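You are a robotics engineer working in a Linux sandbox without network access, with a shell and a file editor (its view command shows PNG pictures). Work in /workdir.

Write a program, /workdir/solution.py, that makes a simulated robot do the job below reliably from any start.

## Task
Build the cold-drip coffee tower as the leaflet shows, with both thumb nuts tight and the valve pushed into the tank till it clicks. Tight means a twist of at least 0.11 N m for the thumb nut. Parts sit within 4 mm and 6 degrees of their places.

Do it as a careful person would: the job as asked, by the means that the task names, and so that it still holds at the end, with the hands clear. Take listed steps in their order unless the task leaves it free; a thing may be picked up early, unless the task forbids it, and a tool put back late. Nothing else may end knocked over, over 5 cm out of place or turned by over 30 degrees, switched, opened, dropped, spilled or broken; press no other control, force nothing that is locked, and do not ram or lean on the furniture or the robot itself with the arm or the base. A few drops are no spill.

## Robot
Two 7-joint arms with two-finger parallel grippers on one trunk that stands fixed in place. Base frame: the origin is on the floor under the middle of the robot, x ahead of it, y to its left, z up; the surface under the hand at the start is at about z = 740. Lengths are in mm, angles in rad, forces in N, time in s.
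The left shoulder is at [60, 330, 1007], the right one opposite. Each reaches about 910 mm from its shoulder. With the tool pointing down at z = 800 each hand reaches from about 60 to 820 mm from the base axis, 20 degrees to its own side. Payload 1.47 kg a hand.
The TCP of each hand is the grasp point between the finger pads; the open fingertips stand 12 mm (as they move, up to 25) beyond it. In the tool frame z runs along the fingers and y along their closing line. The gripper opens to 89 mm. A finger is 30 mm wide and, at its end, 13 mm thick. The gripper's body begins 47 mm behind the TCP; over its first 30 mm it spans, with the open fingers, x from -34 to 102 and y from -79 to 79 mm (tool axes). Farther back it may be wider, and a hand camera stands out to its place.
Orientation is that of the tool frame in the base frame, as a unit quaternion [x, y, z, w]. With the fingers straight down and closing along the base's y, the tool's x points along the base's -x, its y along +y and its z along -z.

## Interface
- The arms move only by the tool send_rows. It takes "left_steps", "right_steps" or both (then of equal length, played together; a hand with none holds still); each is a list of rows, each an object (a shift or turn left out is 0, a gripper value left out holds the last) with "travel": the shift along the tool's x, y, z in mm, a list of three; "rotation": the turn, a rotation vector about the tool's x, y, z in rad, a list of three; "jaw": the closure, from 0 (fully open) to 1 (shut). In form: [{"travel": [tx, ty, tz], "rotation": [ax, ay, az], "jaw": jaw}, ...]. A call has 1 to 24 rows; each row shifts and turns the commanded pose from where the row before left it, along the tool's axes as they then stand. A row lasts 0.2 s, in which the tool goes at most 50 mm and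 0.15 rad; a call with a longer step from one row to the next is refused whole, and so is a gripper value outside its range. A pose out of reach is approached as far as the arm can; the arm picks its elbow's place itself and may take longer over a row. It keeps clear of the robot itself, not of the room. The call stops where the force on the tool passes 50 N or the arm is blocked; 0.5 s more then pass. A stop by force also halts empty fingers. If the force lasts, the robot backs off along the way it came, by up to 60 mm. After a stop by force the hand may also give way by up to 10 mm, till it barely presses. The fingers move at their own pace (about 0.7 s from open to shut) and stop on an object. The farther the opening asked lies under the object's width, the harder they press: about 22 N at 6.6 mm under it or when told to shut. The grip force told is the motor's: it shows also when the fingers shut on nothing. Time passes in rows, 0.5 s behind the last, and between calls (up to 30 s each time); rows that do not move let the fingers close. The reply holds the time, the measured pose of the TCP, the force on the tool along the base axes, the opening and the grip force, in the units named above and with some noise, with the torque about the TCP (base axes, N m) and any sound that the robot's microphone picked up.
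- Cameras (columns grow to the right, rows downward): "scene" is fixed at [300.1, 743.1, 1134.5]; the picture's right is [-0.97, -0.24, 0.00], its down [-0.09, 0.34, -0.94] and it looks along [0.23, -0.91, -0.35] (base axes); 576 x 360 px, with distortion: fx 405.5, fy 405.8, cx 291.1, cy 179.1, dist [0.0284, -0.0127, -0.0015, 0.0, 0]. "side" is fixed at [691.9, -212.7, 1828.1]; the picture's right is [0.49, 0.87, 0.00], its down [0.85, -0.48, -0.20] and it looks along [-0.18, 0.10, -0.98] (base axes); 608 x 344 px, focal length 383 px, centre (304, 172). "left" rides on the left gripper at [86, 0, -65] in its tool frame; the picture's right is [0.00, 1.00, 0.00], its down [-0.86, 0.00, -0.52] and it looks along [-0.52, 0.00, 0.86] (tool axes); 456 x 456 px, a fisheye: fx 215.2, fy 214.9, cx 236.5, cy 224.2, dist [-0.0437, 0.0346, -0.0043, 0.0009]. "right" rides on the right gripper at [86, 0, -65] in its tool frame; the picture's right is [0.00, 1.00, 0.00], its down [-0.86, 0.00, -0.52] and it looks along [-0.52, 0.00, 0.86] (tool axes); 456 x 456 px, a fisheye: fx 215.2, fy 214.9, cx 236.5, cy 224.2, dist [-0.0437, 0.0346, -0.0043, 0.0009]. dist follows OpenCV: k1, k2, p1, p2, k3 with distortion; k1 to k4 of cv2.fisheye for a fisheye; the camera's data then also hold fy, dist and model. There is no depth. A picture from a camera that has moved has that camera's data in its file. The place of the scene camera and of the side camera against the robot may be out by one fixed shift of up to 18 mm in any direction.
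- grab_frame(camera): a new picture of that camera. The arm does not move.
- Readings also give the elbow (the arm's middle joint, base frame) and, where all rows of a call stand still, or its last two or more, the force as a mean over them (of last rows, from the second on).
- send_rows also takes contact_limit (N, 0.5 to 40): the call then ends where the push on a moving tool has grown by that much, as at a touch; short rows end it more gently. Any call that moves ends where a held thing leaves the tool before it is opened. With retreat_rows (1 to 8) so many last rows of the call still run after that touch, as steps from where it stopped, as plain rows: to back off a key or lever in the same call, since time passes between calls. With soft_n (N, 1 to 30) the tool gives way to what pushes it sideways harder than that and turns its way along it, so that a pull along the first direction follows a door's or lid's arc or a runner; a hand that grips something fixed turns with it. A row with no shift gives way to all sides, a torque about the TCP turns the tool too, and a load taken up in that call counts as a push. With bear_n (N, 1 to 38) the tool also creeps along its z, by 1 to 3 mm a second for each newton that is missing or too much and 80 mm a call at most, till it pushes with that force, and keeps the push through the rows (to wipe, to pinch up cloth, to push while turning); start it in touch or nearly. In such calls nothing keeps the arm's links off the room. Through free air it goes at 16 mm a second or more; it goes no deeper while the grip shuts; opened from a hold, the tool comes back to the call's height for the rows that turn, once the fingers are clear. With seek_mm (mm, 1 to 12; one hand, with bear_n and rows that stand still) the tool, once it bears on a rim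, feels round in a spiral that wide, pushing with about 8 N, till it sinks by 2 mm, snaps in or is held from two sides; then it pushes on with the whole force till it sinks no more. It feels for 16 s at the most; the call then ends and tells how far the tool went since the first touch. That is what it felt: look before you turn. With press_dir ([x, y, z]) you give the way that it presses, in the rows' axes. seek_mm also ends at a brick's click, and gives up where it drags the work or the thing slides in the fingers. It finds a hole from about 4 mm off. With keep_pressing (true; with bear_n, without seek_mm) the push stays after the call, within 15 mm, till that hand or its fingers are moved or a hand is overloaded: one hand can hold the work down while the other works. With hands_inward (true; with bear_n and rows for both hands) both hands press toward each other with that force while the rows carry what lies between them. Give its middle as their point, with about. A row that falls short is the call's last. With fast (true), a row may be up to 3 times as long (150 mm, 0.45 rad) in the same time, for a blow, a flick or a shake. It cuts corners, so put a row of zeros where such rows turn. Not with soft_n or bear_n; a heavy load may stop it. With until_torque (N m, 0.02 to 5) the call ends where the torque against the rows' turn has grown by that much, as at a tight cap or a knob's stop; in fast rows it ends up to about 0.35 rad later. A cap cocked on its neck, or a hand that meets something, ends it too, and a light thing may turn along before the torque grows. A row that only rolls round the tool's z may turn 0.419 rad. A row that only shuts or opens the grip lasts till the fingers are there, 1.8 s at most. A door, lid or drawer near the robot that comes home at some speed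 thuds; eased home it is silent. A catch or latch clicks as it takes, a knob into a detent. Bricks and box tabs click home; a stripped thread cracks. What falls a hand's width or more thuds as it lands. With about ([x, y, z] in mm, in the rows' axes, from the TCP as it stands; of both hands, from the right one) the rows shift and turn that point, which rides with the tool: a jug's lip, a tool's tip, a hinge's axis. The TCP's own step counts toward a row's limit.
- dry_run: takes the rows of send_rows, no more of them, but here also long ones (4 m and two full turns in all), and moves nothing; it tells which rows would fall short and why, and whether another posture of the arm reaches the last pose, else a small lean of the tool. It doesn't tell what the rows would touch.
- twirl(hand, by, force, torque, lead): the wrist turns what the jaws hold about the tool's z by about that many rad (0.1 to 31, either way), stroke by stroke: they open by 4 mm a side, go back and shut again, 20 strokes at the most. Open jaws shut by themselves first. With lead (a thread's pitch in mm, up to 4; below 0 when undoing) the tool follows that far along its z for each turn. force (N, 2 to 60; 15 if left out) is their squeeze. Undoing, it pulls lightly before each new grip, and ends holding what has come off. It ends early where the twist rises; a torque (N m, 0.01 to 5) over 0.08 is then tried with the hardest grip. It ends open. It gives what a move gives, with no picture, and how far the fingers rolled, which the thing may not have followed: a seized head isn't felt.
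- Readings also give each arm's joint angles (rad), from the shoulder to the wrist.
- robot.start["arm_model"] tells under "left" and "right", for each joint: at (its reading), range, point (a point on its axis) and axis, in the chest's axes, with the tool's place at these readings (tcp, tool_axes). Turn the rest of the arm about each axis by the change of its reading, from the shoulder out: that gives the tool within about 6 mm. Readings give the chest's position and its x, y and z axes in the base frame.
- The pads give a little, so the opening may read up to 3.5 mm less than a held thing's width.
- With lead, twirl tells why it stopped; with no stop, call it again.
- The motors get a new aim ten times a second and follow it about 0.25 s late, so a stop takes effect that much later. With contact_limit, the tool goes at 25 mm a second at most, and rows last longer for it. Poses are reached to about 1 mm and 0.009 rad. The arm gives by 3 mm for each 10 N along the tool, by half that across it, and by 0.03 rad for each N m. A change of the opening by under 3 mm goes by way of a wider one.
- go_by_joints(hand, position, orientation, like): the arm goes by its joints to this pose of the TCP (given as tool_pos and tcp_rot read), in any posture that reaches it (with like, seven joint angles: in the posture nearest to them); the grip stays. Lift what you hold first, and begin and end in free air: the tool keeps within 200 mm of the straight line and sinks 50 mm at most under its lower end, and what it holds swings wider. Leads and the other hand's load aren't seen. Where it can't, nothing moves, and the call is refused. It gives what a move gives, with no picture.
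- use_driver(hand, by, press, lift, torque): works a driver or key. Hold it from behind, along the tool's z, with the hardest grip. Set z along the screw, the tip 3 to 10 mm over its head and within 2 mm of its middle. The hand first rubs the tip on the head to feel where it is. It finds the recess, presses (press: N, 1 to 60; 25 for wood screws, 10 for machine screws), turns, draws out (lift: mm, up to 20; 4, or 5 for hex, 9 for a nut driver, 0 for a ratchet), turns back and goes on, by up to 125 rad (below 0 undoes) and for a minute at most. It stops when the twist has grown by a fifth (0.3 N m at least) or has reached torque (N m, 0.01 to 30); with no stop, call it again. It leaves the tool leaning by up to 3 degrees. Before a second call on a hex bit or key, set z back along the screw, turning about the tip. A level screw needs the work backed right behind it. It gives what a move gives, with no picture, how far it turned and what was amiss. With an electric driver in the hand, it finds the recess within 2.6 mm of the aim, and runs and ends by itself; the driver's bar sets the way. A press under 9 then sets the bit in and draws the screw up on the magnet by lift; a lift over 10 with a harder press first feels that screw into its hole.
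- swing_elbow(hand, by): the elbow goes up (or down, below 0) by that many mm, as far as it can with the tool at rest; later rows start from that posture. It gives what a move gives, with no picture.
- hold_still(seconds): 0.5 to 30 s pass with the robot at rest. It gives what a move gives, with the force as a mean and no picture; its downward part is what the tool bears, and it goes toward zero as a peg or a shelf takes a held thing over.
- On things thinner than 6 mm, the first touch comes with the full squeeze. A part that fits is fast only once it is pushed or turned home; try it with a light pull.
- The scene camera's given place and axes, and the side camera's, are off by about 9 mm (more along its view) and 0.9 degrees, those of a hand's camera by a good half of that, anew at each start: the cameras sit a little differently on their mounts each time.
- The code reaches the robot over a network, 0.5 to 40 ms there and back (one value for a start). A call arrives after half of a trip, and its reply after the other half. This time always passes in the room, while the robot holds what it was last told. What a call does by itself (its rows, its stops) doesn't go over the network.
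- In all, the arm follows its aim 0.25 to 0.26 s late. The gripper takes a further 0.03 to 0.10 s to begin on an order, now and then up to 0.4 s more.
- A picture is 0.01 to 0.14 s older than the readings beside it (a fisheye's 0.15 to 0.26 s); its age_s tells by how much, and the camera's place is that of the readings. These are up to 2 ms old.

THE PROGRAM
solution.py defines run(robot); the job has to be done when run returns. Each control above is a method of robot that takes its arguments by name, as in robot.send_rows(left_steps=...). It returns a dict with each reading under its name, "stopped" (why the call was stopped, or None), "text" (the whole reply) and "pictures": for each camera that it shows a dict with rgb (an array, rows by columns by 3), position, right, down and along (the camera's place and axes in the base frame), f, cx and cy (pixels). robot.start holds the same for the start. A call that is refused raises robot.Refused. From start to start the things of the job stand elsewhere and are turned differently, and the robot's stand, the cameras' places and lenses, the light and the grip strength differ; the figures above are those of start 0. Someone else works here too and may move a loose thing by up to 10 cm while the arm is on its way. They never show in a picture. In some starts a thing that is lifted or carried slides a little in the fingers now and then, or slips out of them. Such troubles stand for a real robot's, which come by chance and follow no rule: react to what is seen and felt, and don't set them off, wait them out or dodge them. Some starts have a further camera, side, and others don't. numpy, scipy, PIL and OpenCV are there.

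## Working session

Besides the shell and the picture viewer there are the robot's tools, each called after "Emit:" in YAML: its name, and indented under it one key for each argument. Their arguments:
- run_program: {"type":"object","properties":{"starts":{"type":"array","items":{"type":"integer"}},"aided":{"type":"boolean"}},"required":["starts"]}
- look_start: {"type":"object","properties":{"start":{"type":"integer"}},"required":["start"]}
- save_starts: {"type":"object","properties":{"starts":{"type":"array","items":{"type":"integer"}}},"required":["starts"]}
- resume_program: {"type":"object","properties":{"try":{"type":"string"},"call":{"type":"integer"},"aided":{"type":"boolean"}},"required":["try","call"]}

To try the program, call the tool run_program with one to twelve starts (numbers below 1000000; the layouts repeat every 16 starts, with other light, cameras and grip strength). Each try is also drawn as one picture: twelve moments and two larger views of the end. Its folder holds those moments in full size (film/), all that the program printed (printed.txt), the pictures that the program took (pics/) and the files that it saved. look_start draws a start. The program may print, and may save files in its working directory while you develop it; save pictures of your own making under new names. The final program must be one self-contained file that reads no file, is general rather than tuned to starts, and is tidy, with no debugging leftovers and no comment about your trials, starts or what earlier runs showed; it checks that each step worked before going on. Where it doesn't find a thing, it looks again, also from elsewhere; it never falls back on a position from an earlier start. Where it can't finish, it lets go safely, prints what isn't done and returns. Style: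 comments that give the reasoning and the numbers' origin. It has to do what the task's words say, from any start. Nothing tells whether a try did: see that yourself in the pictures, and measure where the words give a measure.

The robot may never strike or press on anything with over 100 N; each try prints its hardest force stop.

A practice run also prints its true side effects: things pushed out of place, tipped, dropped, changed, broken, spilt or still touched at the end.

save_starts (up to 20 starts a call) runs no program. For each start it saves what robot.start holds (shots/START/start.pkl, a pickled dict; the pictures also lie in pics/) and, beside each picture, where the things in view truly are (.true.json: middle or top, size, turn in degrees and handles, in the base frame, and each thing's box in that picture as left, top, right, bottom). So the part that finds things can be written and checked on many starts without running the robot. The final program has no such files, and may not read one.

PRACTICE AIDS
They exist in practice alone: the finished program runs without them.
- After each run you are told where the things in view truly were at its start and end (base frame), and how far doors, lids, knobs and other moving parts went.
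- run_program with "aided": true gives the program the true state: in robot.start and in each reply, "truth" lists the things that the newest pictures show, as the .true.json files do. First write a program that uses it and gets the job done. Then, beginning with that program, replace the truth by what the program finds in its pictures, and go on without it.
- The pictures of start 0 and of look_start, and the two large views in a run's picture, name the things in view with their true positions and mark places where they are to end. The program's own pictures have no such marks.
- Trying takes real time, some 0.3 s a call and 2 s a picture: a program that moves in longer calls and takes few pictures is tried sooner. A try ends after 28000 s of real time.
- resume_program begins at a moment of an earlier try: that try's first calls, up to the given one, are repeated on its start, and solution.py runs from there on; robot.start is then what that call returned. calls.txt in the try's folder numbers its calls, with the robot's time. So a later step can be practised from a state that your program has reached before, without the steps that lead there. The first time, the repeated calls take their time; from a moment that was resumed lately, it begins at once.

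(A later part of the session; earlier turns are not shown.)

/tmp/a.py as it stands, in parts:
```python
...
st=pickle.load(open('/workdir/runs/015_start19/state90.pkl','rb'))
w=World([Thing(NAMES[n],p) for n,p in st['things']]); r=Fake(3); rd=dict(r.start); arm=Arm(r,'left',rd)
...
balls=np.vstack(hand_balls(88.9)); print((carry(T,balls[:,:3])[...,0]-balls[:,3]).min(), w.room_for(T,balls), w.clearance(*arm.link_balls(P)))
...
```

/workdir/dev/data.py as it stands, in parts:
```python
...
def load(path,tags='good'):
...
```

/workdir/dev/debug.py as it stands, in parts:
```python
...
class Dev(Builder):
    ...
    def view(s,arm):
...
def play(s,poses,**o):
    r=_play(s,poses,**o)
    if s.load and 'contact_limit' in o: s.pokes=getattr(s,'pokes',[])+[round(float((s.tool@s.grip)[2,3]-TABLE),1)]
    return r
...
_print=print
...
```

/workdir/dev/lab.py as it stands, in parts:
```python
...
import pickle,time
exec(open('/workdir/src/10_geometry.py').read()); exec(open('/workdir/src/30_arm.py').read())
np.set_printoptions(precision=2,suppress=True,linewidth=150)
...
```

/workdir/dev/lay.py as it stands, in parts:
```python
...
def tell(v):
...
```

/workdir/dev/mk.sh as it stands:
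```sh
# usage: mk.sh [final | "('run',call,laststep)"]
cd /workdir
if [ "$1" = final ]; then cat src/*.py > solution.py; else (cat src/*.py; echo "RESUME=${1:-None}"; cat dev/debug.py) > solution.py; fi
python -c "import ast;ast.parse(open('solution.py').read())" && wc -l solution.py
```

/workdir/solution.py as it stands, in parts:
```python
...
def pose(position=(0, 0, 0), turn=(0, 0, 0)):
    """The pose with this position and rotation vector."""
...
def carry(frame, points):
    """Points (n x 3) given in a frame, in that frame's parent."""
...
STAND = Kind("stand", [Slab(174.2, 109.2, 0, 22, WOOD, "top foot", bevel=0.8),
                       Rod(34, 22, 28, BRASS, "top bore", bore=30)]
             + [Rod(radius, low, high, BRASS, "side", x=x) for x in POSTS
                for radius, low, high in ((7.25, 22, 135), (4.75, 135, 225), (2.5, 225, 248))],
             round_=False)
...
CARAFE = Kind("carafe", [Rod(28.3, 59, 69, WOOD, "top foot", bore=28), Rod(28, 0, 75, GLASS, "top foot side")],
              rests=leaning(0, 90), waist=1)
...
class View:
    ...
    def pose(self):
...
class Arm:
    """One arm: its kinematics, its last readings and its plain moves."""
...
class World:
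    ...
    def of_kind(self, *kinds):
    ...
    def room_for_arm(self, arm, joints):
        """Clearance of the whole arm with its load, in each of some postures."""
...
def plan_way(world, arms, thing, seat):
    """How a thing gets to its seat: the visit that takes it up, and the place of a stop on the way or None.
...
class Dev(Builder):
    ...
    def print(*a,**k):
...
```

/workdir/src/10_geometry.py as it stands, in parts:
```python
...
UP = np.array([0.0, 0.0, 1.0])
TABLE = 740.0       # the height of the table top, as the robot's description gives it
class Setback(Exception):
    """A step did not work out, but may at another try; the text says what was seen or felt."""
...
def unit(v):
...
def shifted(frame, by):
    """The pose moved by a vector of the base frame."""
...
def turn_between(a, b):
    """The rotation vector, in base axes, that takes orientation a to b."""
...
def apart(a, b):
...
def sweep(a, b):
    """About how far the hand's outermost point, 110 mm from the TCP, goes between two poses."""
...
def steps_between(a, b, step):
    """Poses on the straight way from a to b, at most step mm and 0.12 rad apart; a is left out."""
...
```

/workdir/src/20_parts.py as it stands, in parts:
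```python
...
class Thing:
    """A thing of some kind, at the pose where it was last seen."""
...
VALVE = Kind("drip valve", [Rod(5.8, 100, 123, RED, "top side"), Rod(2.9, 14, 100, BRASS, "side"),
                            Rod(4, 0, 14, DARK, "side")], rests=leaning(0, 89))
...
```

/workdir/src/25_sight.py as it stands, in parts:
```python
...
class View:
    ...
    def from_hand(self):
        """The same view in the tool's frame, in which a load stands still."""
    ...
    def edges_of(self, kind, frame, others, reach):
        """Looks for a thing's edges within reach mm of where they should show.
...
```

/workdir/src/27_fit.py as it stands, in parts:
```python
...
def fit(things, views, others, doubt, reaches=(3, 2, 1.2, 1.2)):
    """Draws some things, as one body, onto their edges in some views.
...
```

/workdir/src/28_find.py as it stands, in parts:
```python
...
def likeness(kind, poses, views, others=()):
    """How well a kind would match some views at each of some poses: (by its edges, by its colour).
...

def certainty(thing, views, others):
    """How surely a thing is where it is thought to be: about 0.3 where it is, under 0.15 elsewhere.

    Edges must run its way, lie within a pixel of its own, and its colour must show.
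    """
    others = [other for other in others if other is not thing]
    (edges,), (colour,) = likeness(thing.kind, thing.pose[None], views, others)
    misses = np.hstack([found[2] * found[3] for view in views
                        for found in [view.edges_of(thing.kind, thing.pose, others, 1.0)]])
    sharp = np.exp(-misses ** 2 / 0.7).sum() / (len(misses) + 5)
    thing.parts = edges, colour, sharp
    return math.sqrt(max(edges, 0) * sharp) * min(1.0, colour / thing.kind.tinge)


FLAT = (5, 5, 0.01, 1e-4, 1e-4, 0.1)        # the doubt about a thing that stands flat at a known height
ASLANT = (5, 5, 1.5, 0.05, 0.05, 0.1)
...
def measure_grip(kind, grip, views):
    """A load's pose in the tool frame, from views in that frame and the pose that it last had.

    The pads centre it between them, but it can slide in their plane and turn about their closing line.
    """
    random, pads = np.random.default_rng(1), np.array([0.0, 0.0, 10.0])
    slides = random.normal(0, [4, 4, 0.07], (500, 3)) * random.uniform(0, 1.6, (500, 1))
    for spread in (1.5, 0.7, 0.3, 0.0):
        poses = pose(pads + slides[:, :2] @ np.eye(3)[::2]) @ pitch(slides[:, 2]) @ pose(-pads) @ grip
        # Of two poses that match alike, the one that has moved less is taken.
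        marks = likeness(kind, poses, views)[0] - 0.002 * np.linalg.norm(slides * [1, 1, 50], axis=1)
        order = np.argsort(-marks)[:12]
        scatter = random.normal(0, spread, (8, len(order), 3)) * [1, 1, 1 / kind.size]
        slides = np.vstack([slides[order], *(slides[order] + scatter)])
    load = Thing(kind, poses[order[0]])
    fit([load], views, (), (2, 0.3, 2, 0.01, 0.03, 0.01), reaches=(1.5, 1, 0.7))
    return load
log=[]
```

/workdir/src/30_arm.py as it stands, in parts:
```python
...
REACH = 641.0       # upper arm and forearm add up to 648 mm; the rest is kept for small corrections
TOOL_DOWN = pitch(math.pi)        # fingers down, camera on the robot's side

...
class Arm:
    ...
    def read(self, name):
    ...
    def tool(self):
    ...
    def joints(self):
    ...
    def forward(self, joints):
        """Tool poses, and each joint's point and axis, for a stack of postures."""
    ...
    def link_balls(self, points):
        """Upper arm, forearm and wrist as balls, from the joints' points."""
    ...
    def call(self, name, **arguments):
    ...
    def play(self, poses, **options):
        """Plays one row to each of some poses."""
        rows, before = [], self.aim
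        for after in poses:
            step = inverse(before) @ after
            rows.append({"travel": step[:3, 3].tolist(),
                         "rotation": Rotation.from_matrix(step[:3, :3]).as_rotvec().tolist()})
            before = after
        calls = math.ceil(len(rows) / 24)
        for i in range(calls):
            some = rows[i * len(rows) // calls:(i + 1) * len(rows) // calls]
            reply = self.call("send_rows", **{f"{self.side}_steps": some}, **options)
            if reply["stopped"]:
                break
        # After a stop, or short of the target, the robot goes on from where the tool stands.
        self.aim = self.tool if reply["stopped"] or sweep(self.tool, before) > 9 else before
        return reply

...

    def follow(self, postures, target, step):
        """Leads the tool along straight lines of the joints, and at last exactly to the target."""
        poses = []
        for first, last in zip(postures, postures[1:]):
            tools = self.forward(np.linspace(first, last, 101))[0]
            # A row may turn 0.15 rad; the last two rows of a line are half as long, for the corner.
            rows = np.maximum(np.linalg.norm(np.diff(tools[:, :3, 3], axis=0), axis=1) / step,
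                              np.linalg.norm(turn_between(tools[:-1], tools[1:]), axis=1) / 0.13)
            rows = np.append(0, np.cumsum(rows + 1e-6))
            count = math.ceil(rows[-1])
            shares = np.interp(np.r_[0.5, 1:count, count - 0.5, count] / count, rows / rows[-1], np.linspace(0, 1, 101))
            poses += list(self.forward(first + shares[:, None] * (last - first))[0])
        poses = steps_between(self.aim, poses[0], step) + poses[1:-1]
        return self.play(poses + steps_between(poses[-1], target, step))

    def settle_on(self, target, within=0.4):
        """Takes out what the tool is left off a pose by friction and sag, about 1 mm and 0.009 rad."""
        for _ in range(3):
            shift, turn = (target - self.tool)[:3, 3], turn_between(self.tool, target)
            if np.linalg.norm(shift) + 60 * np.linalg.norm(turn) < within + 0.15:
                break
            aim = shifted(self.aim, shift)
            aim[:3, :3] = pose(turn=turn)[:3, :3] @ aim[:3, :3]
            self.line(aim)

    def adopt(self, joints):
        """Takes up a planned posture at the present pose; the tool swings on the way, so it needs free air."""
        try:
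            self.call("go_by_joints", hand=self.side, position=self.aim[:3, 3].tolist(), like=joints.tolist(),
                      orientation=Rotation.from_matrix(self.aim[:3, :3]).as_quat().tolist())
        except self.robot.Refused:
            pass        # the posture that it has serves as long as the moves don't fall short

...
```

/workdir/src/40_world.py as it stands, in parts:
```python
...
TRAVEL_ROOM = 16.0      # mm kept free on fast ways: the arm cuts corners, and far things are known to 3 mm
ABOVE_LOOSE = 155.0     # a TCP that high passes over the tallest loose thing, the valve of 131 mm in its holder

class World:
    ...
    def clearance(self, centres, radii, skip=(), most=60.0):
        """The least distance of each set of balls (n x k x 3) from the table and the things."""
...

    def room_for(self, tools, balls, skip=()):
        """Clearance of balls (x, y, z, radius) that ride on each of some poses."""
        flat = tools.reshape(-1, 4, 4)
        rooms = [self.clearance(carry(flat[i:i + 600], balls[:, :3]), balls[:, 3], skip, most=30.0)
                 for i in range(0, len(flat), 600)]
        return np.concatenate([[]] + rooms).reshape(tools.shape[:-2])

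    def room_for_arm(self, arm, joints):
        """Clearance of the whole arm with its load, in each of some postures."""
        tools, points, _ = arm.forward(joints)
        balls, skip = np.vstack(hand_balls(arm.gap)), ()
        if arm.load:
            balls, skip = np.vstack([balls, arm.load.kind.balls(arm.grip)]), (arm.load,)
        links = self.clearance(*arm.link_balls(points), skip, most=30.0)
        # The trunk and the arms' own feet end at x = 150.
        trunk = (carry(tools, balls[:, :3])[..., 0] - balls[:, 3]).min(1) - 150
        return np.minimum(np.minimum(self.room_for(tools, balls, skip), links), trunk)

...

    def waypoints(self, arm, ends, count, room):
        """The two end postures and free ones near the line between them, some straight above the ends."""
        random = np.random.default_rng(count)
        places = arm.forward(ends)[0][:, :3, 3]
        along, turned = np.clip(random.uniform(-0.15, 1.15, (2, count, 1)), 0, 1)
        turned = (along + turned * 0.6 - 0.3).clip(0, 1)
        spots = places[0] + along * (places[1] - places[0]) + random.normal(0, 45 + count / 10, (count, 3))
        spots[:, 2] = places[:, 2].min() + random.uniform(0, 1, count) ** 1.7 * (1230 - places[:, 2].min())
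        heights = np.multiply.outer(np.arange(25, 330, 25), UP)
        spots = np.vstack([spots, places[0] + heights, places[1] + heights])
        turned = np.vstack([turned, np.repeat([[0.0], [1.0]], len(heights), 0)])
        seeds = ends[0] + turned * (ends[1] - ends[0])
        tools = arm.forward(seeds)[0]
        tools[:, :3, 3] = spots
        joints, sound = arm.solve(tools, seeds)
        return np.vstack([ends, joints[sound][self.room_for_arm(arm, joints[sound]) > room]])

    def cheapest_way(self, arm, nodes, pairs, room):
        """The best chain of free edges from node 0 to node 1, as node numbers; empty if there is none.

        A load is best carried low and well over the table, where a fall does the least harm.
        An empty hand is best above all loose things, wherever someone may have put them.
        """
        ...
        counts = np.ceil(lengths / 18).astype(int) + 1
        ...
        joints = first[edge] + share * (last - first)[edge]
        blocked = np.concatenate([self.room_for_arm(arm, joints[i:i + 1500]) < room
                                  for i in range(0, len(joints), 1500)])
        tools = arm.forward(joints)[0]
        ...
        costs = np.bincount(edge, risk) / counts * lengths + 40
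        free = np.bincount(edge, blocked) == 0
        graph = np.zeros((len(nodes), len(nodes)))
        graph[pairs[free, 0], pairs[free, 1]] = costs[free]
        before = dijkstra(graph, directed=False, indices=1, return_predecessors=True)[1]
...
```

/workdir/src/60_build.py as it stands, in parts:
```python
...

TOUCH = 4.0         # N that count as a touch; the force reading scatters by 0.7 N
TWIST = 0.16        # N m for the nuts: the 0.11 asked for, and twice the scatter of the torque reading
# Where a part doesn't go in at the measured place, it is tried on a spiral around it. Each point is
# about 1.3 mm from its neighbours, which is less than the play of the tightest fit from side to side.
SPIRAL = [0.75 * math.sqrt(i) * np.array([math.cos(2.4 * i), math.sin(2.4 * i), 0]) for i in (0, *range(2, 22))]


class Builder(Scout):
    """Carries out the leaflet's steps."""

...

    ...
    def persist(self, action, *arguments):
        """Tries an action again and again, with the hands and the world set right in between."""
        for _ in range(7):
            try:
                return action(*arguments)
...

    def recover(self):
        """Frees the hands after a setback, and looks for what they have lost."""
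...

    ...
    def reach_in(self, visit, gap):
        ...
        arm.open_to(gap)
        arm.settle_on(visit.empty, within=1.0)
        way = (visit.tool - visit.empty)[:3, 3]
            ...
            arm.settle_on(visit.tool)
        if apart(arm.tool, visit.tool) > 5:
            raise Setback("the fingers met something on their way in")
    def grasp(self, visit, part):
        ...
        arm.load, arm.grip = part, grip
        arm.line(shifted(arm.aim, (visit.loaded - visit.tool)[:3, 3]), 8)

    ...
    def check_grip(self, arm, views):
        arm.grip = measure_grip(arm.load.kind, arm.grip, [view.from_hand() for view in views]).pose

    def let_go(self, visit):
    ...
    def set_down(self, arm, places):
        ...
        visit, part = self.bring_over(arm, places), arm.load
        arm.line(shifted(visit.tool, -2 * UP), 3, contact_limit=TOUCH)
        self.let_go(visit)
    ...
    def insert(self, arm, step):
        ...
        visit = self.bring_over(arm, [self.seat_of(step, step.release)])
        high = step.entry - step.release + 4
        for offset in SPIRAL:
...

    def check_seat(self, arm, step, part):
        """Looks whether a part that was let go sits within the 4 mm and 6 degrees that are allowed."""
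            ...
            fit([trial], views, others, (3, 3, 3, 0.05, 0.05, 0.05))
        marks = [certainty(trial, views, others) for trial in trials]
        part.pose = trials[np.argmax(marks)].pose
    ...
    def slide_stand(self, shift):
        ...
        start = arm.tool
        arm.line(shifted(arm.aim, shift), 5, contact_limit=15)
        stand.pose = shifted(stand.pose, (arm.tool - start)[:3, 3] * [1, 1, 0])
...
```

```bash
cd /workdir && sed -n 1040,1046p runs/015_start19/solution.py; cat >> /tmp/a.py <<'EOF'
arms=[arm,Arm(r,'right',rd)]; w.front=st['front']; print(w.front)
c=w.of_kind(CARAFE)[0]; s=w.of_kind(STAND)[0]
v,stop=plan_way(w,arms,c,s.pose@pose([0,0,22])); print(tell(v),stop,v.empty,v.empty_posture,w.room_for_arm(v.arm,v.empty_posture[None]))
T=v.empty; print((carry(T,balls[:,:3])[...,0]-balls[:,3]).min())
EOF
python /tmp/a.py | tail -12; sed -n 186,199p runs/015_start25/calls.txt; sed -n 160,170p runs/015_start25/calls.txt
```

```text
        """Postures, joined by straight lines of the joints, that take the arm to a posture unharmed."""
        ends = np.array([arm.joints, goal])
        room = min(TRAVEL_ROOM, self.room_for_arm(arm, ends).min() - 2)
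        if room < 2:
            raise Setback("there is no free way for the arm")
        first, last = arm.forward(ends)[0]
        plain = apart(first, last) < 120 or not arm.load and min(first[2, 3], last[2, 3]) > TABLE + ABOVE_LOOSE
grounds chamber [601.45 -64.44 775.  ] [30.] [60.]
carafe [ 294.11 -304.79  782.41] [30.] [60.]
water tank [ 547.82 -278.92  796.5 ] [30.] [60.]
tank lid [315.73  93.77 755.44] [30.] [60.]
drip spreader [ 549.03 -513.9   754.97] [30.] [60.]
filter disc [ 426.39 -459.74  767.  ] [30.] [60.]
314.6417330559319
l sl0 r0 x-0 tipz37 c-10.1 None [[  -0.94    0.28    0.2   277.78]
 [   0.29    0.96   -0.01 -304.27]
 [  -0.19    0.05   -0.98  861.84]
 [   0.      0.      0.      1.  ]] [ 1.27  0.75  0.05  1.29 -0.26  1.06 -2.01] [3.3]
153.29723097044032
186 331.8 s send_rows
187 332.5 s send_rows
188 333.2 s send_rows
189 334.0 s send_rows
190 334.7 s send_rows
191 335.4 s send_rows
192 336.5 s send_rows
193 337.2 s send_rows
194 337.9 s send_rows
195 338.8 s send_rows
196 339.6 s send_rows
197 340.3 s send_rows
198 342.5 s send_rows
199 343.4 s send_rows
160 301.9 s hold_still
161 302.0 s grab_frame
162 305.3 s send_rows
163 306.6 s send_rows
164 307.4 s send_rows
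165 308.1 s send_rows
166 308.8 s send_rows
167 313.4 s send_rows
168 316.1 s send_rows
169 316.8 s send_rows
170 317.5 s send_rows
```

View /workdir/start0/pics/000_scene.png

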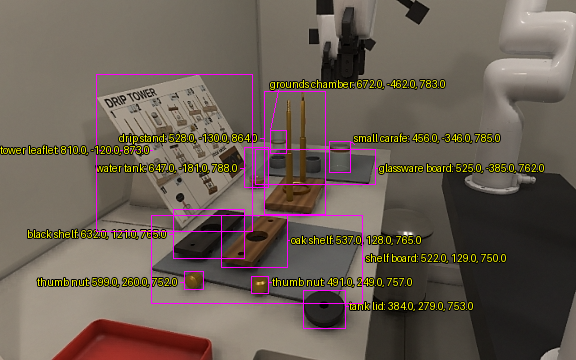

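```bash
cd /workdir && cat > solution.py <<'EOF'
import numpy as np
def run(robot):
    r=robot.start; print(r['left_tool_pos'],r['left_tcp_rot'])
    r=robot.hold_still(seconds=1); f0=np.array(r['left_force']); t0=np.array(r['left_torque']); print(f0,t0)
    for i in range(12):
        r=robot.send_rows(left_steps=[{"travel":[0,0,3]}]*3+[{}]*3)
        print(r['left_tool_pos'],np.round(r['left_tcp_rot'],4),(r['left_force']-f0).round(1),(r['left_torque']-t0).round(2),r['stopped'])
EOF
```

```text
(no output)
```

Emit:
resume_program:
  try: "015_start25"
  call: 166
  aided: true

```text
start 25: the program ran to its end; ended at 331 s after 13 calls; force stops 0; side effects: tower low shelf is still touched; tower low shelf does not stay where it was left; picture: runs/016_start25/film.png
truly, at the start (base frame, mm): drip stand middle [508.0, -64.0, 864.0], turned 8.0 degrees; small carafe middle [432.0, -316.0, 785.0], turned 27.0 degrees; oak shelf middle [590.0, 145.0, 765.0], turned -90.0 degrees; grounds chamber middle [664.0, -241.0, 775.0], turned 175.0 degrees; filter disc middle [449.0, -564.0, 759.0], turned 125.0 degrees; drip spreader middle [538.0, -448.0, 756.0], turned 24.0 degrees; black shelf middle [685.0, 145.0, 765.0], turned -90.0 degrees; water tank middle [569.0, -181.0, 788.0], turned 97.0 degrees; tank lid middle [488.0, 304.0, 749.0], turned 22.0 degrees; thumb nut middle [428.0, 160.0, 757.0], turned 85.0 degrees; thumb nut middle [485.0, 184.0, 757.0], turned 39.0 degrees; drip valve middle [635.0, -445.0, 809.0], turned -90.0 degrees; shelf board middle [575.0, 145.0, 750.0], turned -90.0 degrees; glassware board middle [575.0, -385.0, 762.0], turned -90.0 degrees
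truly, at the end (base frame, mm): drip stand middle [508.0, -64.0, 864.0], turned 8.0 degrees; small carafe middle [507.0, -64.0, 799.0], turned 90.0 degrees; oak shelf middle [508.0, -64.0, 935.0], turned -172.0 degrees; grounds chamber middle [664.0, -241.0, 775.0], turned 175.0 degrees; filter disc middle [449.0, -564.0, 759.0], turned 125.0 degrees; drip spreader middle [538.0, -448.0, 756.0], turned 24.0 degrees; black shelf middle [685.0, 145.0, 765.0], turned -90.0 degrees; water tank middle [569.0, -181.0, 788.0], turned 97.0 degrees; tank lid middle [488.0, 304.0, 749.0], turned 22.0 degrees; thumb nut middle [428.0, 160.0, 757.0], turned 85.0 degrees; thumb nut middle [485.0, 184.0, 757.0], turned 39.0 degrees; drip valve middle [635.0, -445.0, 809.0], turned -90.0 degrees; shelf board middle [575.0, 145.0, 750.0], turned -90.0 degrees; glassware board middle [575.0, -385.0, 762.0], turned -90.0 degrees; tower leaflet middle [859.0, -149.0, 873.0], turned -88.0 degrees
[497.9, -66.7, 1009.8] [-0.07, 0.998, -0.003, -0.004]
[-0.9  0.  -0.6] [0.01 0.02 0.01]
[496.5, -67.8, 1000.4] [-0.07   0.998 -0.003 -0.004] [ 1.3  0.9 -0.7] [-0.03 -0.02 -0.01] None
[497.2, -67.8, 991.0] [-0.07   0.998 -0.003 -0.004] [ 0.4 -0.8  0.1] [ 0.   -0.02  0.  ] None
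[497.6, -68.0, 982.9] [-0.07   0.998 -0.003 -0.004] [ 0.3 -0.1  1.6] [-0.01  0.04 -0.02] None
[497.7, -68.0, 982.9] [-0.07   0.998 -0.005 -0.003] [-0.9  2.3 13.4] [0.06 0.2  0.  ] None
[498.4, -68.2, 975.4] [-0.071  0.997 -0.004 -0.001] [-0.1  2.3 15.7] [ 0.11  0.08 -0.05] None
[498.6, -68.3, 967.5] [-0.071  0.997 -0.004 -0.001] [-0.2  2.3 17.3] [ 0.06  0.08 -0.01] None
[498.8, -68.4, 959.0] [-0.071  0.997 -0.005 -0.001] [ 0.4  3.4 17.3] [ 0.03  0.07 -0.03] None
[497.2, -67.3, 935.8] [-0.072  0.997 -0.005 -0.007] [ 2.1 -1.6 -0.9] [-0.04  0.04 -0.02] None
[497.6, -68.0, 934.0] [-0.072  0.997 -0.008 -0.002] [2.1 0.1 7.5] [-0.09 -0.07 -0.08] None
[498.4, -67.8, 926.8] [-0.071  0.997 -0.01   0.   ] [1.3 2.4 9.9] [-0.23 -0.12 -0.11] None
[498.7, -67.5, 917.9] [-0.071  0.997 -0.01   0.   ] [0.1 2.4 9.4] [-0.27 -0.1  -0.07] None
[498.8, -67.8, 909.8] [-0.071  0.997 -0.01   0.   ] [ 1.3  1.8 10.1] [-0.24 -0.1  -0.07] None
```

```bash
cd /workdir && cat > solution.py <<'EOF'
import numpy as np
from scipy.spatial.transform import Rotation as R
np.set_printoptions(precision=1,suppress=True,linewidth=200)
def run(robot):
    r=robot.start; p0=np.array(r['left_tool_pos']); M=R.from_quat(r['left_tcp_rot']).as_matrix(); aim=np.zeros(3)
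    def mv(d,n=1,**k):
        nonlocal aim
        d=np.array(d,float); r=robot.send_rows(left_steps=[{"travel":(M.T@d/n).tolist()}]*n,**k); aim=aim+d
        return np.array(r['left_tool_pos'])-p0
    def show(t,L): print(t); print(np.array(L).T)
    mv([0,0,70],5); show('4mm calls',[mv([0,0,-4])-aim for i in range(15)])
    mv([0,0,60],5); show('4mm calls, contact',[mv([0,0,-4],2,contact_limit=4)-aim for i in range(15)])
    mv([0,0,60],5); show('12mm calls, contact',[mv([0,0,-12],4,contact_limit=4)-aim for i in range(5)])
    mv([0,0,60],5); show('still',[mv([0,0,0],2)-aim for i in range(8)])
    L=[]; e=np.zeros(3)
    for i in range(15):
        p=mv([-e[0],-e[1],-4],2,contact_limit=4); e=p; L.append([*p[:2],*aim[:2]])
    show('closed',L)
    mv([0,0,60],5); L=[]; e=np.zeros(3)
    for i in range(15):
        p=mv([-.5*e[0],-.5*e[1],-4],2,contact_limit=4); e=p; L.append([*p[:2],*aim[:2]])
    show('closed half',L)
    mv([0,0,30],5); show('x steps',[mv([.5*(1 if i<8 else -1),0,0]) for i in range(16)])
EOF
```

```text
(no output)
```

Emit:
resume_program:
  try: "015_start25"
  call: 166

```text
start 25: the program ran to its end; ended at 397 s after 95 calls; force stops 0; side effects: tower low shelf is still touched; picture: runs/017_start25/film.png
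truly, at the start (base frame, mm): drip stand middle [508.0, -64.0, 864.0], turned 8.0 degrees; small carafe middle [432.0, -316.0, 785.0], turned 27.0 degrees; oak shelf middle [590.0, 145.0, 765.0], turned -90.0 degrees; grounds chamber middle [664.0, -241.0, 775.0], turned 175.0 degrees; filter disc middle [449.0, -564.0, 759.0], turned 125.0 degrees; drip spreader middle [538.0, -448.0, 756.0], turned 24.0 degrees; black shelf middle [685.0, 145.0, 765.0], turned -90.0 degrees; water tank middle [569.0, -181.0, 788.0], turned 97.0 degrees; tank lid middle [488.0, 304.0, 749.0], turned 22.0 degrees; thumb nut middle [428.0, 160.0, 757.0], turned 85.0 degrees; thumb nut middle [485.0, 184.0, 757.0], turned 39.0 degrees; drip valve middle [635.0, -445.0, 809.0], turned -90.0 degrees; shelf board middle [575.0, 145.0, 750.0], turned -90.0 degrees; glassware board middle [575.0, -385.0, 762.0], turned -90.0 degrees
truly, at the end (base frame, mm): drip stand middle [508.0, -64.0, 864.0], turned 8.0 degrees; small carafe middle [507.0, -64.0, 799.0], turned 90.0 degrees; oak shelf middle [509.0, -64.0, 1037.0], turned -172.0 degrees; grounds chamber middle [664.0, -241.0, 775.0], turned 175.0 degrees; filter disc middle [449.0, -564.0, 759.0], turned 125.0 degrees; drip spreader middle [538.0, -448.0, 756.0], turned 24.0 degrees; black shelf middle [685.0, 145.0, 765.0], turned -90.0 degrees; water tank middle [569.0, -181.0, 788.0], turned 97.0 degrees; tank lid middle [488.0, 304.0, 749.0], turned 22.0 degrees; thumb nut middle [428.0, 160.0, 757.0], turned 85.0 degrees; thumb nut middle [485.0, 184.0, 757.0], turned 39.0 degrees; drip valve middle [635.0, -445.0, 809.0], turned -90.0 degrees; shelf board middle [575.0, 145.0, 750.0], turned -90.0 degrees; tower leaflet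 middle [859.0, -149.0, 873.0], turned -88.0 degrees; glassware board middle [575.0, -385.0, 762.0], turned -90.0 degrees
4mm calls
[[-0.3 -1.   0.1 -0.2  0.  -0.8 -0.5 -0.6  0.3  0.5  0.   0.2  0.5  0.   0.1]
 [-1.6 -1.5 -0.6 -0.4 -0.6 -0.6 -0.6 -1.  -1.1 -1.2  0.1  0.  -1.   0.2 -1.2]
 [ 0.8 -0.1  0.   0.  -0.4 -0.5 -0.4 -1.5 -0.3 -0.5 -0.2 -1.  -0.2 -0.1 -0.5]]
4mm calls, contact
[[ 0.8 -0.5  0.6 -0.6  0.3  0.4 -0.4 -0.4 -0.7 -0.7 -0.4  0.5 -0.8 -1.2 -0.5]
 [-1.  -1.4 -1.1 -1.6 -1.3 -1.4 -1.5 -1.7 -0.6 -1.  -2.1 -1.7 -1.1 -1.2 -1.1]
 [-0.6 -0.3 -0.3 -0.9 -0.8 -0.2  0.3 -0.8 -0.7 -0.5 -0.9 -1.  -0.6 -1.   0.2]]
12mm calls, contact
[[-1.  -0.8 -0.5 -0.4 -1.2]
 [-1.6 -0.7 -0.9 -2.4 -1.7]
 [-1.2 -0.8 -0.3 -1.2 -1.3]]
still
[[-1.  -0.9 -0.9 -0.9 -0.9 -0.9 -0.9 -0.9]
 [-1.3 -1.3 -1.3 -1.3 -1.3 -1.3 -1.3 -1.3]
 [-0.6 -0.6 -0.6 -0.6 -0.6 -0.6 -0.6 -0.6]]
closed
[[-0.6 -0.7  0.8 -0.4 -0.1  0.8 -0.6 -0.6  0.3 -0.1  0.5  0.  -0.2 -0.5  0.7]
 [-2.2  0.3 -0.6  0.2 -0.2  0.3 -0.2 -0.1  0.1  0.8 -0.5 -0.8  0.1  0.1  0.2]
 [ 0.   0.6  1.3  0.5  0.9  1.   0.2  0.8  1.4  1.1  1.2  0.7  0.7  0.9  1.4]
 [ 0.   2.2  1.9  2.5  2.3  2.5  2.2  2.4  2.5  2.4  1.6  2.1  2.9  2.8  2.7]]
closed half
[[ 0.8  0.3  0.7 -0.4 -1.1  0.4  0.2  0.1  0.  -0.1  0.1 -0.3  0.1 -0.5 -0.6]
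 [-1.   0.4  0.2 -0.1  1.3  0.3  0.2  0.3  0.1  0.  -0.1 -0.2 -1.1  0.  -0.3]
 [ 1.4  1.   0.8  0.5  0.7  1.2  1.   0.9  0.9  0.9  0.9  0.9  1.   1.   1.2]
 [ 2.7  3.2  3.   2.9  2.9  2.3  2.1  2.   1.9  1.8  1.8  1.9  2.   2.5  2.5]]
x steps
[[-0.6  0.5  1.5  1.7  2.6  2.6  2.7  3.9  3.9  2.4  1.4  1.5  0.6  0.7  0.7 -0.6]
 [-0.3  0.1  0.2 -0.9  0.6 -0.3 -0.4 -0.2 -0.2  0.5  0.2  0.2  0.   0.   0.   0.8]
 [38.8 39.5 39.3 39.3 39.9 39.6 39.6 39.4 39.6 39.4 39.  39.1 38.8 39.  39.  39.4]]
```

```bash
cd /workdir && cat > solution.py <<'EOF'
import numpy as np
def run(robot):
    r=robot.start; print(r['text'][:600])
    for i in range(6):
        r=robot.send_rows(left_steps=[{"travel":[0,0,3]}]*2,contact_limit=8)
        s=r['stopped']; r=robot.hold_still(seconds=1)
        print(r['left_tool_pos'],np.round(r['left_tcp_rot'],4),r['left_force'],r['left_torque'],s)
    robot.grab_frame(camera='scene'); robot.grab_frame(camera='left')
EOF
```

```text
(no output)
```

Emit:
resume_program:
  try: "015_start25"
  call: 167

```text
start 25: the program ran to its end; ended at 328 s after 14 calls; force stops 0; side effects: tower low shelf is still touched; picture: runs/018_start25/film.png
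truly, at the start (base frame, mm): drip stand middle [508.0, -64.0, 864.0], turned 8.0 degrees; small carafe middle [432.0, -316.0, 785.0], turned 27.0 degrees; oak shelf middle [590.0, 145.0, 765.0], turned -90.0 degrees; grounds chamber middle [664.0, -241.0, 775.0], turned 175.0 degrees; filter disc middle [449.0, -564.0, 759.0], turned 125.0 degrees; drip spreader middle [538.0, -448.0, 756.0], turned 24.0 degrees; black shelf middle [685.0, 145.0, 765.0], turned -90.0 degrees; water tank middle [569.0, -181.0, 788.0], turned 97.0 degrees; tank lid middle [488.0, 304.0, 749.0], turned 22.0 degrees; thumb nut middle [428.0, 160.0, 757.0], turned 85.0 degrees; thumb nut middle [485.0, 184.0, 757.0], turned 39.0 degrees; drip valve middle [635.0, -445.0, 809.0], turned -90.0 degrees; shelf board middle [575.0, 145.0, 750.0], turned -90.0 degrees; glassware board middle [575.0, -385.0, 762.0], turned -90.0 degrees
truly, at the end (base frame, mm): drip stand middle [508.0, -64.0, 864.0], turned 8.0 degrees; small carafe middle [507.0, -64.0, 799.0], turned 90.0 degrees; oak shelf middle [508.0, -66.0, 971.0], turned -172.0 degrees; grounds chamber middle [664.0, -241.0, 775.0], turned 175.0 degrees; filter disc middle [449.0, -564.0, 759.0], turned 125.0 degrees; drip spreader middle [538.0, -448.0, 756.0], turned 24.0 degrees; black shelf middle [685.0, 145.0, 765.0], turned -90.0 degrees; water tank middle [569.0, -181.0, 788.0], turned 97.0 degrees; tank lid middle [488.0, 304.0, 749.0], turned 22.0 degrees; thumb nut middle [428.0, 160.0, 757.0], turned 85.0 degrees; thumb nut middle [485.0, 184.0, 757.0], turned 39.0 degrees; drip valve middle [635.0, -445.0, 809.0], turned -90.0 degrees; shelf board middle [575.0, 145.0, 750.0], turned -90.0 degrees; tower leaflet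 middle [859.0, -149.0, 873.0], turned -88.0 degrees; glassware board middle [575.0, -385.0, 762.0], turned -90.0 degrees
time_s: 311.7
left_tool_pos: [498.9, -67.4, 983.0]
left_tcp_rot: [-0.07, 0.998, -0.003, -0.004]
left_force: [-0.6, -0.7, 0.9]
left_torque: [0.04, -0.02, 0.0]
left_finger_gap: 58.0
left_grasp_force: 27.9
left_joint angles: [0.194, 0.51, 0.723, 1.438, -0.328, 1.319, -2.068]
left_elbow: [226.9, 261.6, 1240.2]
right_tool_pos: [271.7, -470.2, 1135.8]
right_tcp_rot: [0.866, 0.5, 0.0, -0.001]
right_force: [0.1, -1.1, -0.9]
right_torque: [0.01, -0.01, -0.03]
right_finger_gap: 88.7
right_grasp_force: 0.1
right_joint angles: [-0.794, -0.721, 0.12, 2.157, 0.079, 1.702, -1.742]
right_elbow: [-44.6, -216.0
[498.9, -67.5, 983.0] [-0.07   0.998 -0.003 -0.004] [-0.4, 0.1, 0.9] [-0.03, -0.1, 0.03] stopped in row 2 (left hand): the force on the tool changed by as much as was asked; the commanded pose now lies on the row's line, as far along as the tool got
[498.5, -67.3, 982.9] [-0.07   0.998 -0.003 -0.004] [-0.1, 0.1, 0.8] [0.02, 0.08, 0.01] stopped in row 2 (left hand): the force on the tool changed by as much as was asked; the commanded pose now lies on the row's line, as far along as the tool got
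[498.5, -67.3, 982.9] [-0.071  0.997 -0.003 -0.004] [0.2, 0.3, 1.2] [0.02, 0.09, 0.0] stopped in row 2 (left hand): the force on the tool changed by as much as was asked; the commanded pose now lies on the row's line, as far along as the tool got
[498.4, -67.2, 982.9] [-0.071  0.997 -0.005 -0.004] [-0.5, 1.1, 7.6] [0.08, 0.16, -0.03] None
[498.4, -67.3, 982.9] [-0.07   0.998 -0.003 -0.003] [-1.0, 0.5, -0.5] [0.03, -0.01, -0.02] stopped in row 2 (left hand): the force on the tool changed by as much as was asked; the commanded pose now lies on the row's line, as far along as the tool got
[496.7, -67.5, 982.7] [-0.071  0.997 -0.003 -0.003] [-0.2, 0.3, 0.4] [0.03, -0.07, 0.01] stopped in row 2 (left hand): the force on the tool changed by as much as was asked; the commanded pose now lies on the row's line, as far along as the tool got
```

```bash
cd /workdir && cat > solution.py <<'EOF'
import numpy as np,math
from scipy.spatial.transform import Rotation as R
np.set_printoptions(precision=2,suppress=True,linewidth=200)
def run(robot):
    r=robot.start; M=R.from_quat(r['left_tcp_rot']).as_matrix()
    def mv(d,n=1,**k):
        r=robot.send_rows(left_steps=[{"travel":(M.T@np.array(d,float)/n).tolist()}]*n,**k); return r,r['left_tool_pos'][2]-758.7
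    S=[0.6*math.sqrt(i)*np.array([math.cos(2.4*i),math.sin(2.4*i),0]) for i in range(20)]
    for a,b in zip(S,S[1:]):
        mv([0,0,3]); mv(b-a); r,z=mv([0,0,-12],4,contact_limit=4); print('poke',b,r['left_tool_pos'],round(z,1))
        if z<220: break
    for off in ([0,0,0],[1,0,0],[-2,0,0],[1,1,0],[0,-2,0],[0,1,0]):
        mv(off); print('off',off)
        for i in range(6):
            r,z=mv([0,0,max(-66,136-z)],22,contact_limit=4); s=bool(r['stopped']); f=r['left_force']
            r=robot.hold_still(seconds=1); print(round(z,1),s,r['left_tool_pos'],f,r['left_force'],r['left_torque'])
            if z<138: break
        r,z=mv([0,0,212-z],12)
EOF
```

```text
(no output)
```

Emit:
resume_program:
  try: "015_start25"
  call: 167

```text
start 25: the program ran to its end; ended at 453 s after 86 calls; force stops 0; side effects: tower low shelf is still touched; picture: runs/019_start25/film.png
truly, at the start (base frame, mm): drip stand middle [508.0, -64.0, 864.0], turned 8.0 degrees; small carafe middle [432.0, -316.0, 785.0], turned 27.0 degrees; oak shelf middle [590.0, 145.0, 765.0], turned -90.0 degrees; grounds chamber middle [664.0, -241.0, 775.0], turned 175.0 degrees; filter disc middle [449.0, -564.0, 759.0], turned 125.0 degrees; drip spreader middle [538.0, -448.0, 756.0], turned 24.0 degrees; black shelf middle [685.0, 145.0, 765.0], turned -90.0 degrees; water tank middle [569.0, -181.0, 788.0], turned 97.0 degrees; tank lid middle [488.0, 304.0, 749.0], turned 22.0 degrees; thumb nut middle [428.0, 160.0, 757.0], turned 85.0 degrees; thumb nut middle [485.0, 184.0, 757.0], turned 39.0 degrees; drip valve middle [635.0, -445.0, 809.0], turned -90.0 degrees; shelf board middle [575.0, 145.0, 750.0], turned -90.0 degrees; glassware board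 middle [575.0, -385.0, 762.0], turned -90.0 degrees
truly, at the end (base frame, mm): drip stand middle [507.0, -64.0, 864.0], turned 9.0 degrees; small carafe middle [506.0, -64.0, 799.0], turned 90.0 degrees; oak shelf middle [506.0, -64.0, 960.0], turned -172.0 degrees; grounds chamber middle [664.0, -241.0, 775.0], turned 175.0 degrees; filter disc middle [449.0, -564.0, 759.0], turned 125.0 degrees; drip spreader middle [538.0, -448.0, 756.0], turned 24.0 degrees; black shelf middle [685.0, 145.0, 765.0], turned -90.0 degrees; water tank middle [569.0, -181.0, 788.0], turned 97.0 degrees; tank lid middle [488.0, 304.0, 749.0], turned 22.0 degrees; thumb nut middle [428.0, 160.0, 757.0], turned 85.0 degrees; thumb nut middle [485.0, 184.0, 757.0], turned 39.0 degrees; drip valve middle [635.0, -445.0, 809.0], turned -90.0 degrees; shelf board middle [575.0, 145.0, 750.0], turned -90.0 degrees; tower leaflet middle [859.0, -149.0, 873.0], turned -88.0 degrees; glassware board middle [575.0, -385.0, 762.0], turned -90.0 degrees
[-0.2, 1.0, -1.4] [-0.3, 0.2, -1.3] [0.02, 0.01, 0.02]
136.6 False [495.6, -66.3, 895.1] [0.2, 0.9, -0.2] [-0.3, 0.1, -0.1] [0.02, 0.01, 0.04]
off [1, 0, 0]
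146.2 False [496.1, -66.5, 905.3] [0.7, 0.9, -1.0] [-0.1, -0.3, -0.2] [0.01, -0.02, 0.01]
135.5 False [496.6, -66.1, 894.0] [0.3, -0.1, -0.7] [-0.3, 0.6, 0.1] [0.03, 0.0, 0.01]
off [-2, 0, 0]
206.4 True [495.1, -66.2, 965.3] [2.1, 0.5, -1.0] [3.2, 0.3, -0.6] [0.02, -0.06, 0.0]
192.9 True [494.4, -65.1, 952.2] [3.0, 0.1, -1.9] [4.6, 0.3, -1.8] [-0.02, -0.02, -0.02]
189.9 True [494.8, -65.4, 949.1] [4.0, -0.3, -1.8] [4.0, -0.6, -0.7] [-0.02, -0.03, -0.02]
183.1 True [495.1, -65.8, 942.5] [2.4, -0.2, -1.5] [4.5, -0.1, -0.2] [0.02, -0.08, -0.02]
179.0 True [495.0, -66.2, 937.9] [3.3, 1.3, -1.2] [3.8, 0.0, -0.7] [0.02, -0.03, -0.03]
177.9 True [495.1, -65.7, 937.0] [3.6, 0.1, -1.6] [4.6, 1.1, -0.7] [-0.01, -0.11, 0.0]
off [1, 1, 0]
183.6 True [495.3, -64.9, 943.0] [1.2, 1.7, -1.1] [2.4, -0.4, -1.7] [0.01, 0.02, 0.0]
178.4 True [495.4, -64.8, 938.0] [2.1, 1.5, 0.0] [2.9, 0.8, -1.0] [0.0, 0.01, 0.02]
173.1 True [495.3, -64.7, 932.0] [2.1, 0.3, -0.8] [2.1, 0.1, -0.2] [0.02, 0.0, -0.01]
166.9 True [495.5, -65.2, 925.7] [3.0, 0.0, -1.6] [3.4, -0.1, -1.6] [0.02, -0.01, -0.04]
165.0 True [495.0, -65.4, 923.9] [3.3, 0.8, 0.0] [3.6, -0.7, -1.4] [-0.01, -0.1, -0.04]
162.7 True [494.8, -65.2, 922.0] [3.7, -0.8, -1.2] [5.4, -0.9, -1.4] [-0.02, -0.04, -0.05]
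off [0, -2, 0]
202.9 True [495.2, -66.2, 961.6] [2.1, 2.5, -0.3] [2.0, 2.0, -1.1] [0.01, -0.01, -0.02]
187.4 True [495.2, -66.5, 946.1] [0.8, 2.6, -1.1] [0.4, 3.5, -0.8] [0.0, 0.02, 0.01]
176.1 True [495.3, -66.2, 934.8] [2.4, 1.7, -2.9] [1.1, 1.3, -1.4] [-0.02, -0.01, 0.02]
172.9 True [495.3, -66.5, 931.7] [1.9, 2.4, -1.7] [2.1, 1.5, -2.1] [0.02, -0.05, -0.01]
170.6 True [495.0, -66.3, 929.4] [3.2, 0.7, -0.7] [2.8, 2.7, -1.3] [0.01, 0.0, -0.02]
167.5 True [495.0, -66.1, 926.2] [0.8, 3.2, -0.2] [1.8, 2.0, 0.0] [0.02, 0.01, 0.03]
off [0, 1, 0]
190.1 True [495.2, -65.9, 948.9] [2.8, -0.2, -1.9] [4.2, 1.0, -2.1] [-0.01, -0.04, 0.0]
188.7 True [494.9, -66.0, 948.0] [0.8, 0.7, -1.9] [3.1, 1.3, -1.3] [0.02, -0.01, -0.04]
183.8 True [495.1, -66.0, 942.6] [2.8, -0.3, -1.1] [3.4, -0.2, -2.0] [0.01, -0.02, -0.01]
174.9 True [495.0, -66.3, 934.1] [1.3, 0.4, -2.2] [0.2, -0.1, -1.0] [-0.02, 0.04, 0.01]
161.8 True [495.0, -66.2, 920.5] [2.4, 0.0, -0.7] [2.5, 0.4, -1.4] [-0.02, -0.07, -0.06]
153.9 True [495.1, -66.0, 912.7] [3.8, -0.5, -2.0] [4.2, -0.2, -0.5] [0.01, -0.03, -0.01]
```

```bash
cd /workdir && cat > /tmp/ed.py <<'EOF'
import re
def sub(f,a,b,n=1):
    p='/workdir/'+(f if '/' in f else 'src/'+f); s=open(p).read()
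    assert s.count(a)>=1,(f,a[:60])
    assert n!=1 or s.count(a)==1,('many',f,a[:60])
    open(p,'w').write(s.replace(a,b))
def cut(f,a,b,new):
    "replaces from the start of a up to the start of b"
    p='/workdir/'+(f if '/' in f else 'src/'+f); s=open(p).read()
    i=s.index(a); j=s.index(b,i) if b else len(s)
    open(p,'w').write(s[:i]+new+s[j:])
EOF
cp /tmp/ed.py dev/ed.py; cat > /tmp/e1.py <<'EOF'
exec(open('/workdir/dev/ed.py').read())
# ---- arm
cut('30_arm.py','        # After a stop, or short of the target','    def follow(','''        if reply["stopped"] or sweep(self.tool, before) > 9:
            self.aim = self.tool        # the robot goes on from where the tool stands
        elif "contact_limit" in options:
            self.aim = before
        else:
            # Each move ends about 0.5 mm off at random, so only a part of that miss is taken to last.
            self.aim = shifted(before, 0.3 * (self.tool - before)[:3, 3])
            self.aim[:3, :3] = self.tool[:3, :3]
        return reply

    def line(self, target, step=30.0, **options):
        """Moves the tool straight to a pose, in rows of at most step mm."""
        return self.play(steps_between(self.aim, target, step), **options)

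    def feel(self, target, force=TOUCH):
        """Moves the tool slowly toward a pose till the force on it has grown by so much."""
        way = unit((target - self.aim)[:3, 3])
        reply = self.line(target, 4, contact_limit=force)
        if reply["stopped"]:
            # At a touch the commanded pose stays on the line, as far along as the tool got.
            self.aim = shifted(target, way * (way @ (self.tool - target)[:3, 3]))
        return reply

''')
cut('30_arm.py','    def settle_on(','    def adopt(','')
sub('30_arm.py','TOOL_DOWN = pitch','TOUCH = 4.0         # N that count as a touch; the force reading scatters by 0.7 N\nTOOL_DOWN = pitch')
sub('60_build.py','TOUCH = 4.0         # N that count as a touch; the force reading scatters by 0.7 N\n','')
# ---- world
cut('40_world.py','    def room_for(self','    def room_for_arm','''    def room_for(self, tools, balls, skip=()):
        """Clearance of balls (x, y, z, radius) that ride on each of some poses; the robot's trunk counts too."""
        flat, rooms = tools.reshape(-1, 4, 4), [[]]
        for i in range(0, len(flat), 600):
            centres = carry(flat[i:i + 600], balls[:, :3])
            trunk = (centres[..., 0] - balls[:, 3]).min(1) - TRUNK
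            rooms.append(np.minimum(self.clearance(centres, balls[:, 3], skip, most=30.0), trunk))
        return np.concatenate(rooms).reshape(tools.shape[:-2])

''')
cut('40_world.py','        links = self.clearance','    def waypoints','''        return np.minimum(self.room_for(tools, balls, skip), self.clearance(*arm.link_balls(points), skip, most=30.0))

    def route(self, arm, goal):
        """Postures, joined by straight lines of the joints, that take the arm to a posture unharmed."""
        ends = np.array([arm.joints, goal])
        rooms, tools = self.room_for_arm(arm, ends), arm.forward(ends)[0]

        def free(joints):
            """Which postures have room enough; near a tight end, it need only grow with the way from there."""
            needed = (rooms - 2 + 0.15 * sweep(arm.forward(joints)[0][:, None], tools)).min(1)
            return self.room_for_arm(arm, joints) > np.minimum(needed, TRAVEL_ROOM)

        plain = apart(*tools) < 120 or not arm.load and tools[:, 2, 3].min() > TABLE + ABOVE_LOOSE
        if plain and self.cheapest_way(arm, ends, np.array([[0, 1]]), free):
            return ends
        for count in (200, 700):
            nodes = self.waypoints(arm, ends, count)
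            nodes = np.vstack([ends, nodes[free(nodes)]])
            places = arm.forward(nodes)[0]
            spans = sweep(places[:, None], places[None]) + 40 * np.abs(nodes[:, None] - nodes[None]).max(-1)
            pairs = {(min(i, j), max(i, j)) for i, row in enumerate(spans) for j in np.argsort(row)[1:10]}
            way = self.cheapest_way(arm, nodes, np.array(sorted(pairs | {(0, 1)})), free)
            if way:
                # A second search among the way's own nodes cuts its needless corners.
                nodes = nodes[[0, 1] + way[1:-1]]
                return nodes[self.cheapest_way(arm, nodes, np.transpose(np.triu_indices(len(nodes), 1)), free)]
        raise Setback("there is no free way for the arm")

''')
sub('40_world.py','''    def waypoints(self, arm, ends, count, room):
        """The two end postures and free ones near the line between them, some straight above the ends."""''','''    @staticmethod
    def waypoints(arm, ends, count):
        """Postures scattered along the line between two end postures, and some straight above these."""''')
sub('40_world.py','        return np.vstack([ends, joints[sound][self.room_for_arm(arm, joints[sound]) > room]])','        return joints[sound]')
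sub('40_world.py','def cheapest_way(self, arm, nodes, pairs, room):','def cheapest_way(self, arm, nodes, pairs, free):')
sub('40_world.py','''        blocked = np.concatenate([self.room_for_arm(arm, joints[i:i + 1500]) < room
                                  for i in range(0, len(joints), 1500)])''','''        blocked = np.concatenate([~free(joints[i:i + 1500]) for i in range(0, len(joints), 1500)])''')
sub('40_world.py','''        free = np.bincount(edge, blocked) == 0
        graph = np.zeros((len(nodes), len(nodes)))
        graph[pairs[free, 0], pairs[free, 1]] = costs[free]''','''        graph = np.zeros((len(nodes), len(nodes)))
        graph[pairs[:, 0], pairs[:, 1]] = costs * (np.bincount(edge, blocked) == 0)''')
sub('40_world.py','ABOVE_LOOSE = 155.0 ','TRUNK = 140.0           # the bench that carries the arms, and their feet on it, end at this x\nABOVE_LOOSE = 155.0 ')
# ---- find
cut('28_find.py','def certainty(','FLAT = (','''def certainty(thing, views, others, by_colour=True):
    """How surely a thing is where it is thought to be: 0.3 to 0.55 where it is, seldom over 0.25 elsewhere.

    Edges must run its way and lie within a pixel of its own; and its colour must show, unless that is waived.
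    """
    others = [other for other in others if other is not thing]
    (edges,), (colour,) = likeness(thing.kind, thing.pose[None], views, others)
    misses = np.hstack([found[2] * found[3] for view in views
                        for found in [view.edges_of(thing.kind, thing.pose, others, 1.0)]])
    sharp = np.exp(-misses ** 2 / 0.7).sum() / (len(misses) + 5)
    return math.sqrt(max(edges, 0) * sharp) * (min(1.0, colour / thing.kind.tinge) if by_colour else 1.0)


''')
sub('28_find.py','''    fit([load], views, (), (2, 0.3, 2, 0.01, 0.03, 0.01), reaches=(1.5, 1, 0.7))
    return load
''','''    fit([load], views, (), (2, 0.3, 2, 0.01, 0.03, 0.01), reaches=(1.5, 1, 0.7))
    # From its one place the camera judges distance to about 2 mm, which is worse than what the grasp tells.
    shift = load.middle - Thing(kind, grip).middle
    sight = unit(load.middle - views[0].pose[:3, 3])
    slid = np.linalg.norm(shift - 0.6 * sight * (shift @ sight)) > 1.5 or np.linalg.norm(turn_between(grip, load.pose)) > 0.03
    return load.pose if slid else grip
''')
sub('60_build.py','[view.from_hand() for view in views]).pose','[view.from_hand() for view in views])')
# ---- build
cut('60_build.py','        arm.settle_on(visit.empty, within=1.0)','        if apart(arm.tool, visit.tool) > 5','        arm.feel(visit.tool)\n')
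sub('60_build.py','''        arm.line(shifted(arm.aim, (visit.loaded - visit.tool)[:3, 3]), 8)''','''        arm.line(visit.loaded, 8)''')
sub('60_build.py','arm.line(shifted(visit.tool, -2 * UP), 3, contact_limit=TOUCH)','arm.feel(shifted(visit.tool, -2 * UP))')
cut('60_build.py','        high = step.entry - step.release + 4','    def check_seat','''        arm.line(shifted(visit.tool, (step.entry - step.release + 5) * UP), 6)
        reply = self.lower(visit)
        if step.kind is VALVE:
            self.click(visit, reply)
        self.let_go(visit)

    def lower(self, visit):
        """Lowers the load to its depth by feel: it gives way where it rubs, and tries elsewhere where it stands up."""
        arm, offset, steps = visit.arm, np.zeros(3), list(np.diff(SPIRAL, axis=0))
        for _ in range(2 * len(SPIRAL)):
            reply = arm.feel(shifted(visit.tool, offset - 1.5 * UP))
            # A rim or a shoulder stops a part at least 6 mm short.
            short = arm.tool[2, 3] - visit.tool[2, 3]
            if short < 3:
                return reply
            arm.call("hold_still", seconds=0.5)
            rub = np.array(arm.read("force")) * [1, 1, 0]
            if np.linalg.norm(rub) > 1.5:
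                offset += 0.3 * rub     # the arm's give of 0.15 mm a newton, and as much again for some play
            elif steps:
                offset += steps.pop(0)
            else:
                break
            arm.line(shifted(arm.aim, 3 * UP))
            arm.line(shifted(visit.tool, offset + (short + 3) * UP))
        arm.line(shifted(arm.aim, (visit.loaded - arm.aim)[2, 3] * UP), 6)
        raise Setback(f"the {arm.load.kind.name} stops {short:.0f} mm above its place")

    def click(self, visit, reply):
        """Pushes the valve on till it clicks; the pads begin to slip on its knob at about 15 N."""
        for force in (8, 13):
            if "click" not in reply["text"]:
                reply = visit.arm.feel(shifted(visit.arm.aim, -8 * UP), force)
        if "click" not in reply["text"]:
            visit.arm.line(visit.loaded, 6)
            raise Setback("the valve gave no click")

''')
sub('60_build.py','marks = [certainty(trial, views, others) for trial in trials]','marks = [certainty(trial, views, others, by_colour=False) for trial in trials]')
sub('60_build.py','arm.line(shifted(arm.aim, shift), 5, contact_limit=15)','arm.feel(shifted(arm.aim, shift), 15)')
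cut('60_build.py','# Where a part doesn','class Builder','''# Where a part doesn't go in at the measured place, it is tried on a spiral around it. Each point is
# about 1 mm from its neighbours, which is less than the play of the tightest fit from side to side.
SPIRAL = [0.6 * math.sqrt(i) * np.array([math.cos(2.4 * i), math.sin(2.4 * i), 0]) for i in range(28)]


''')
cut('60_build.py','        for _ in range(7):\n            try:','    def recover','''        for attempt in range(8):
            try:
                if attempt:
                    self.recover()
                return action(*arguments)
            except Setback as setback:
                print(f"Setback: {setback}.")
        raise Setback("the same step has failed eight times")

''')
sub('dev/debug.py','''    if s.load and 'contact_limit' in o:''','''    if not o and not r['stopped']: print(s.side,*(s.tool-poses[-1])[:3,3].round(2),*turn_between(poses[-1],s.tool).round(4),int(bool(s.load)),len(poses),file=open('miss.txt','a'))
    if s.load and 'contact_limit' in o:''')
sub('dev/debug.py',"print(s.side,*(s.tool","_print(s.side,*(s.tool")
EOF
python /tmp/e1.py && grep -n "settle_on\|\.parts" src/*.py dev/debug.py; bash dev/mk.sh
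```

```text
1999 solution.py
```

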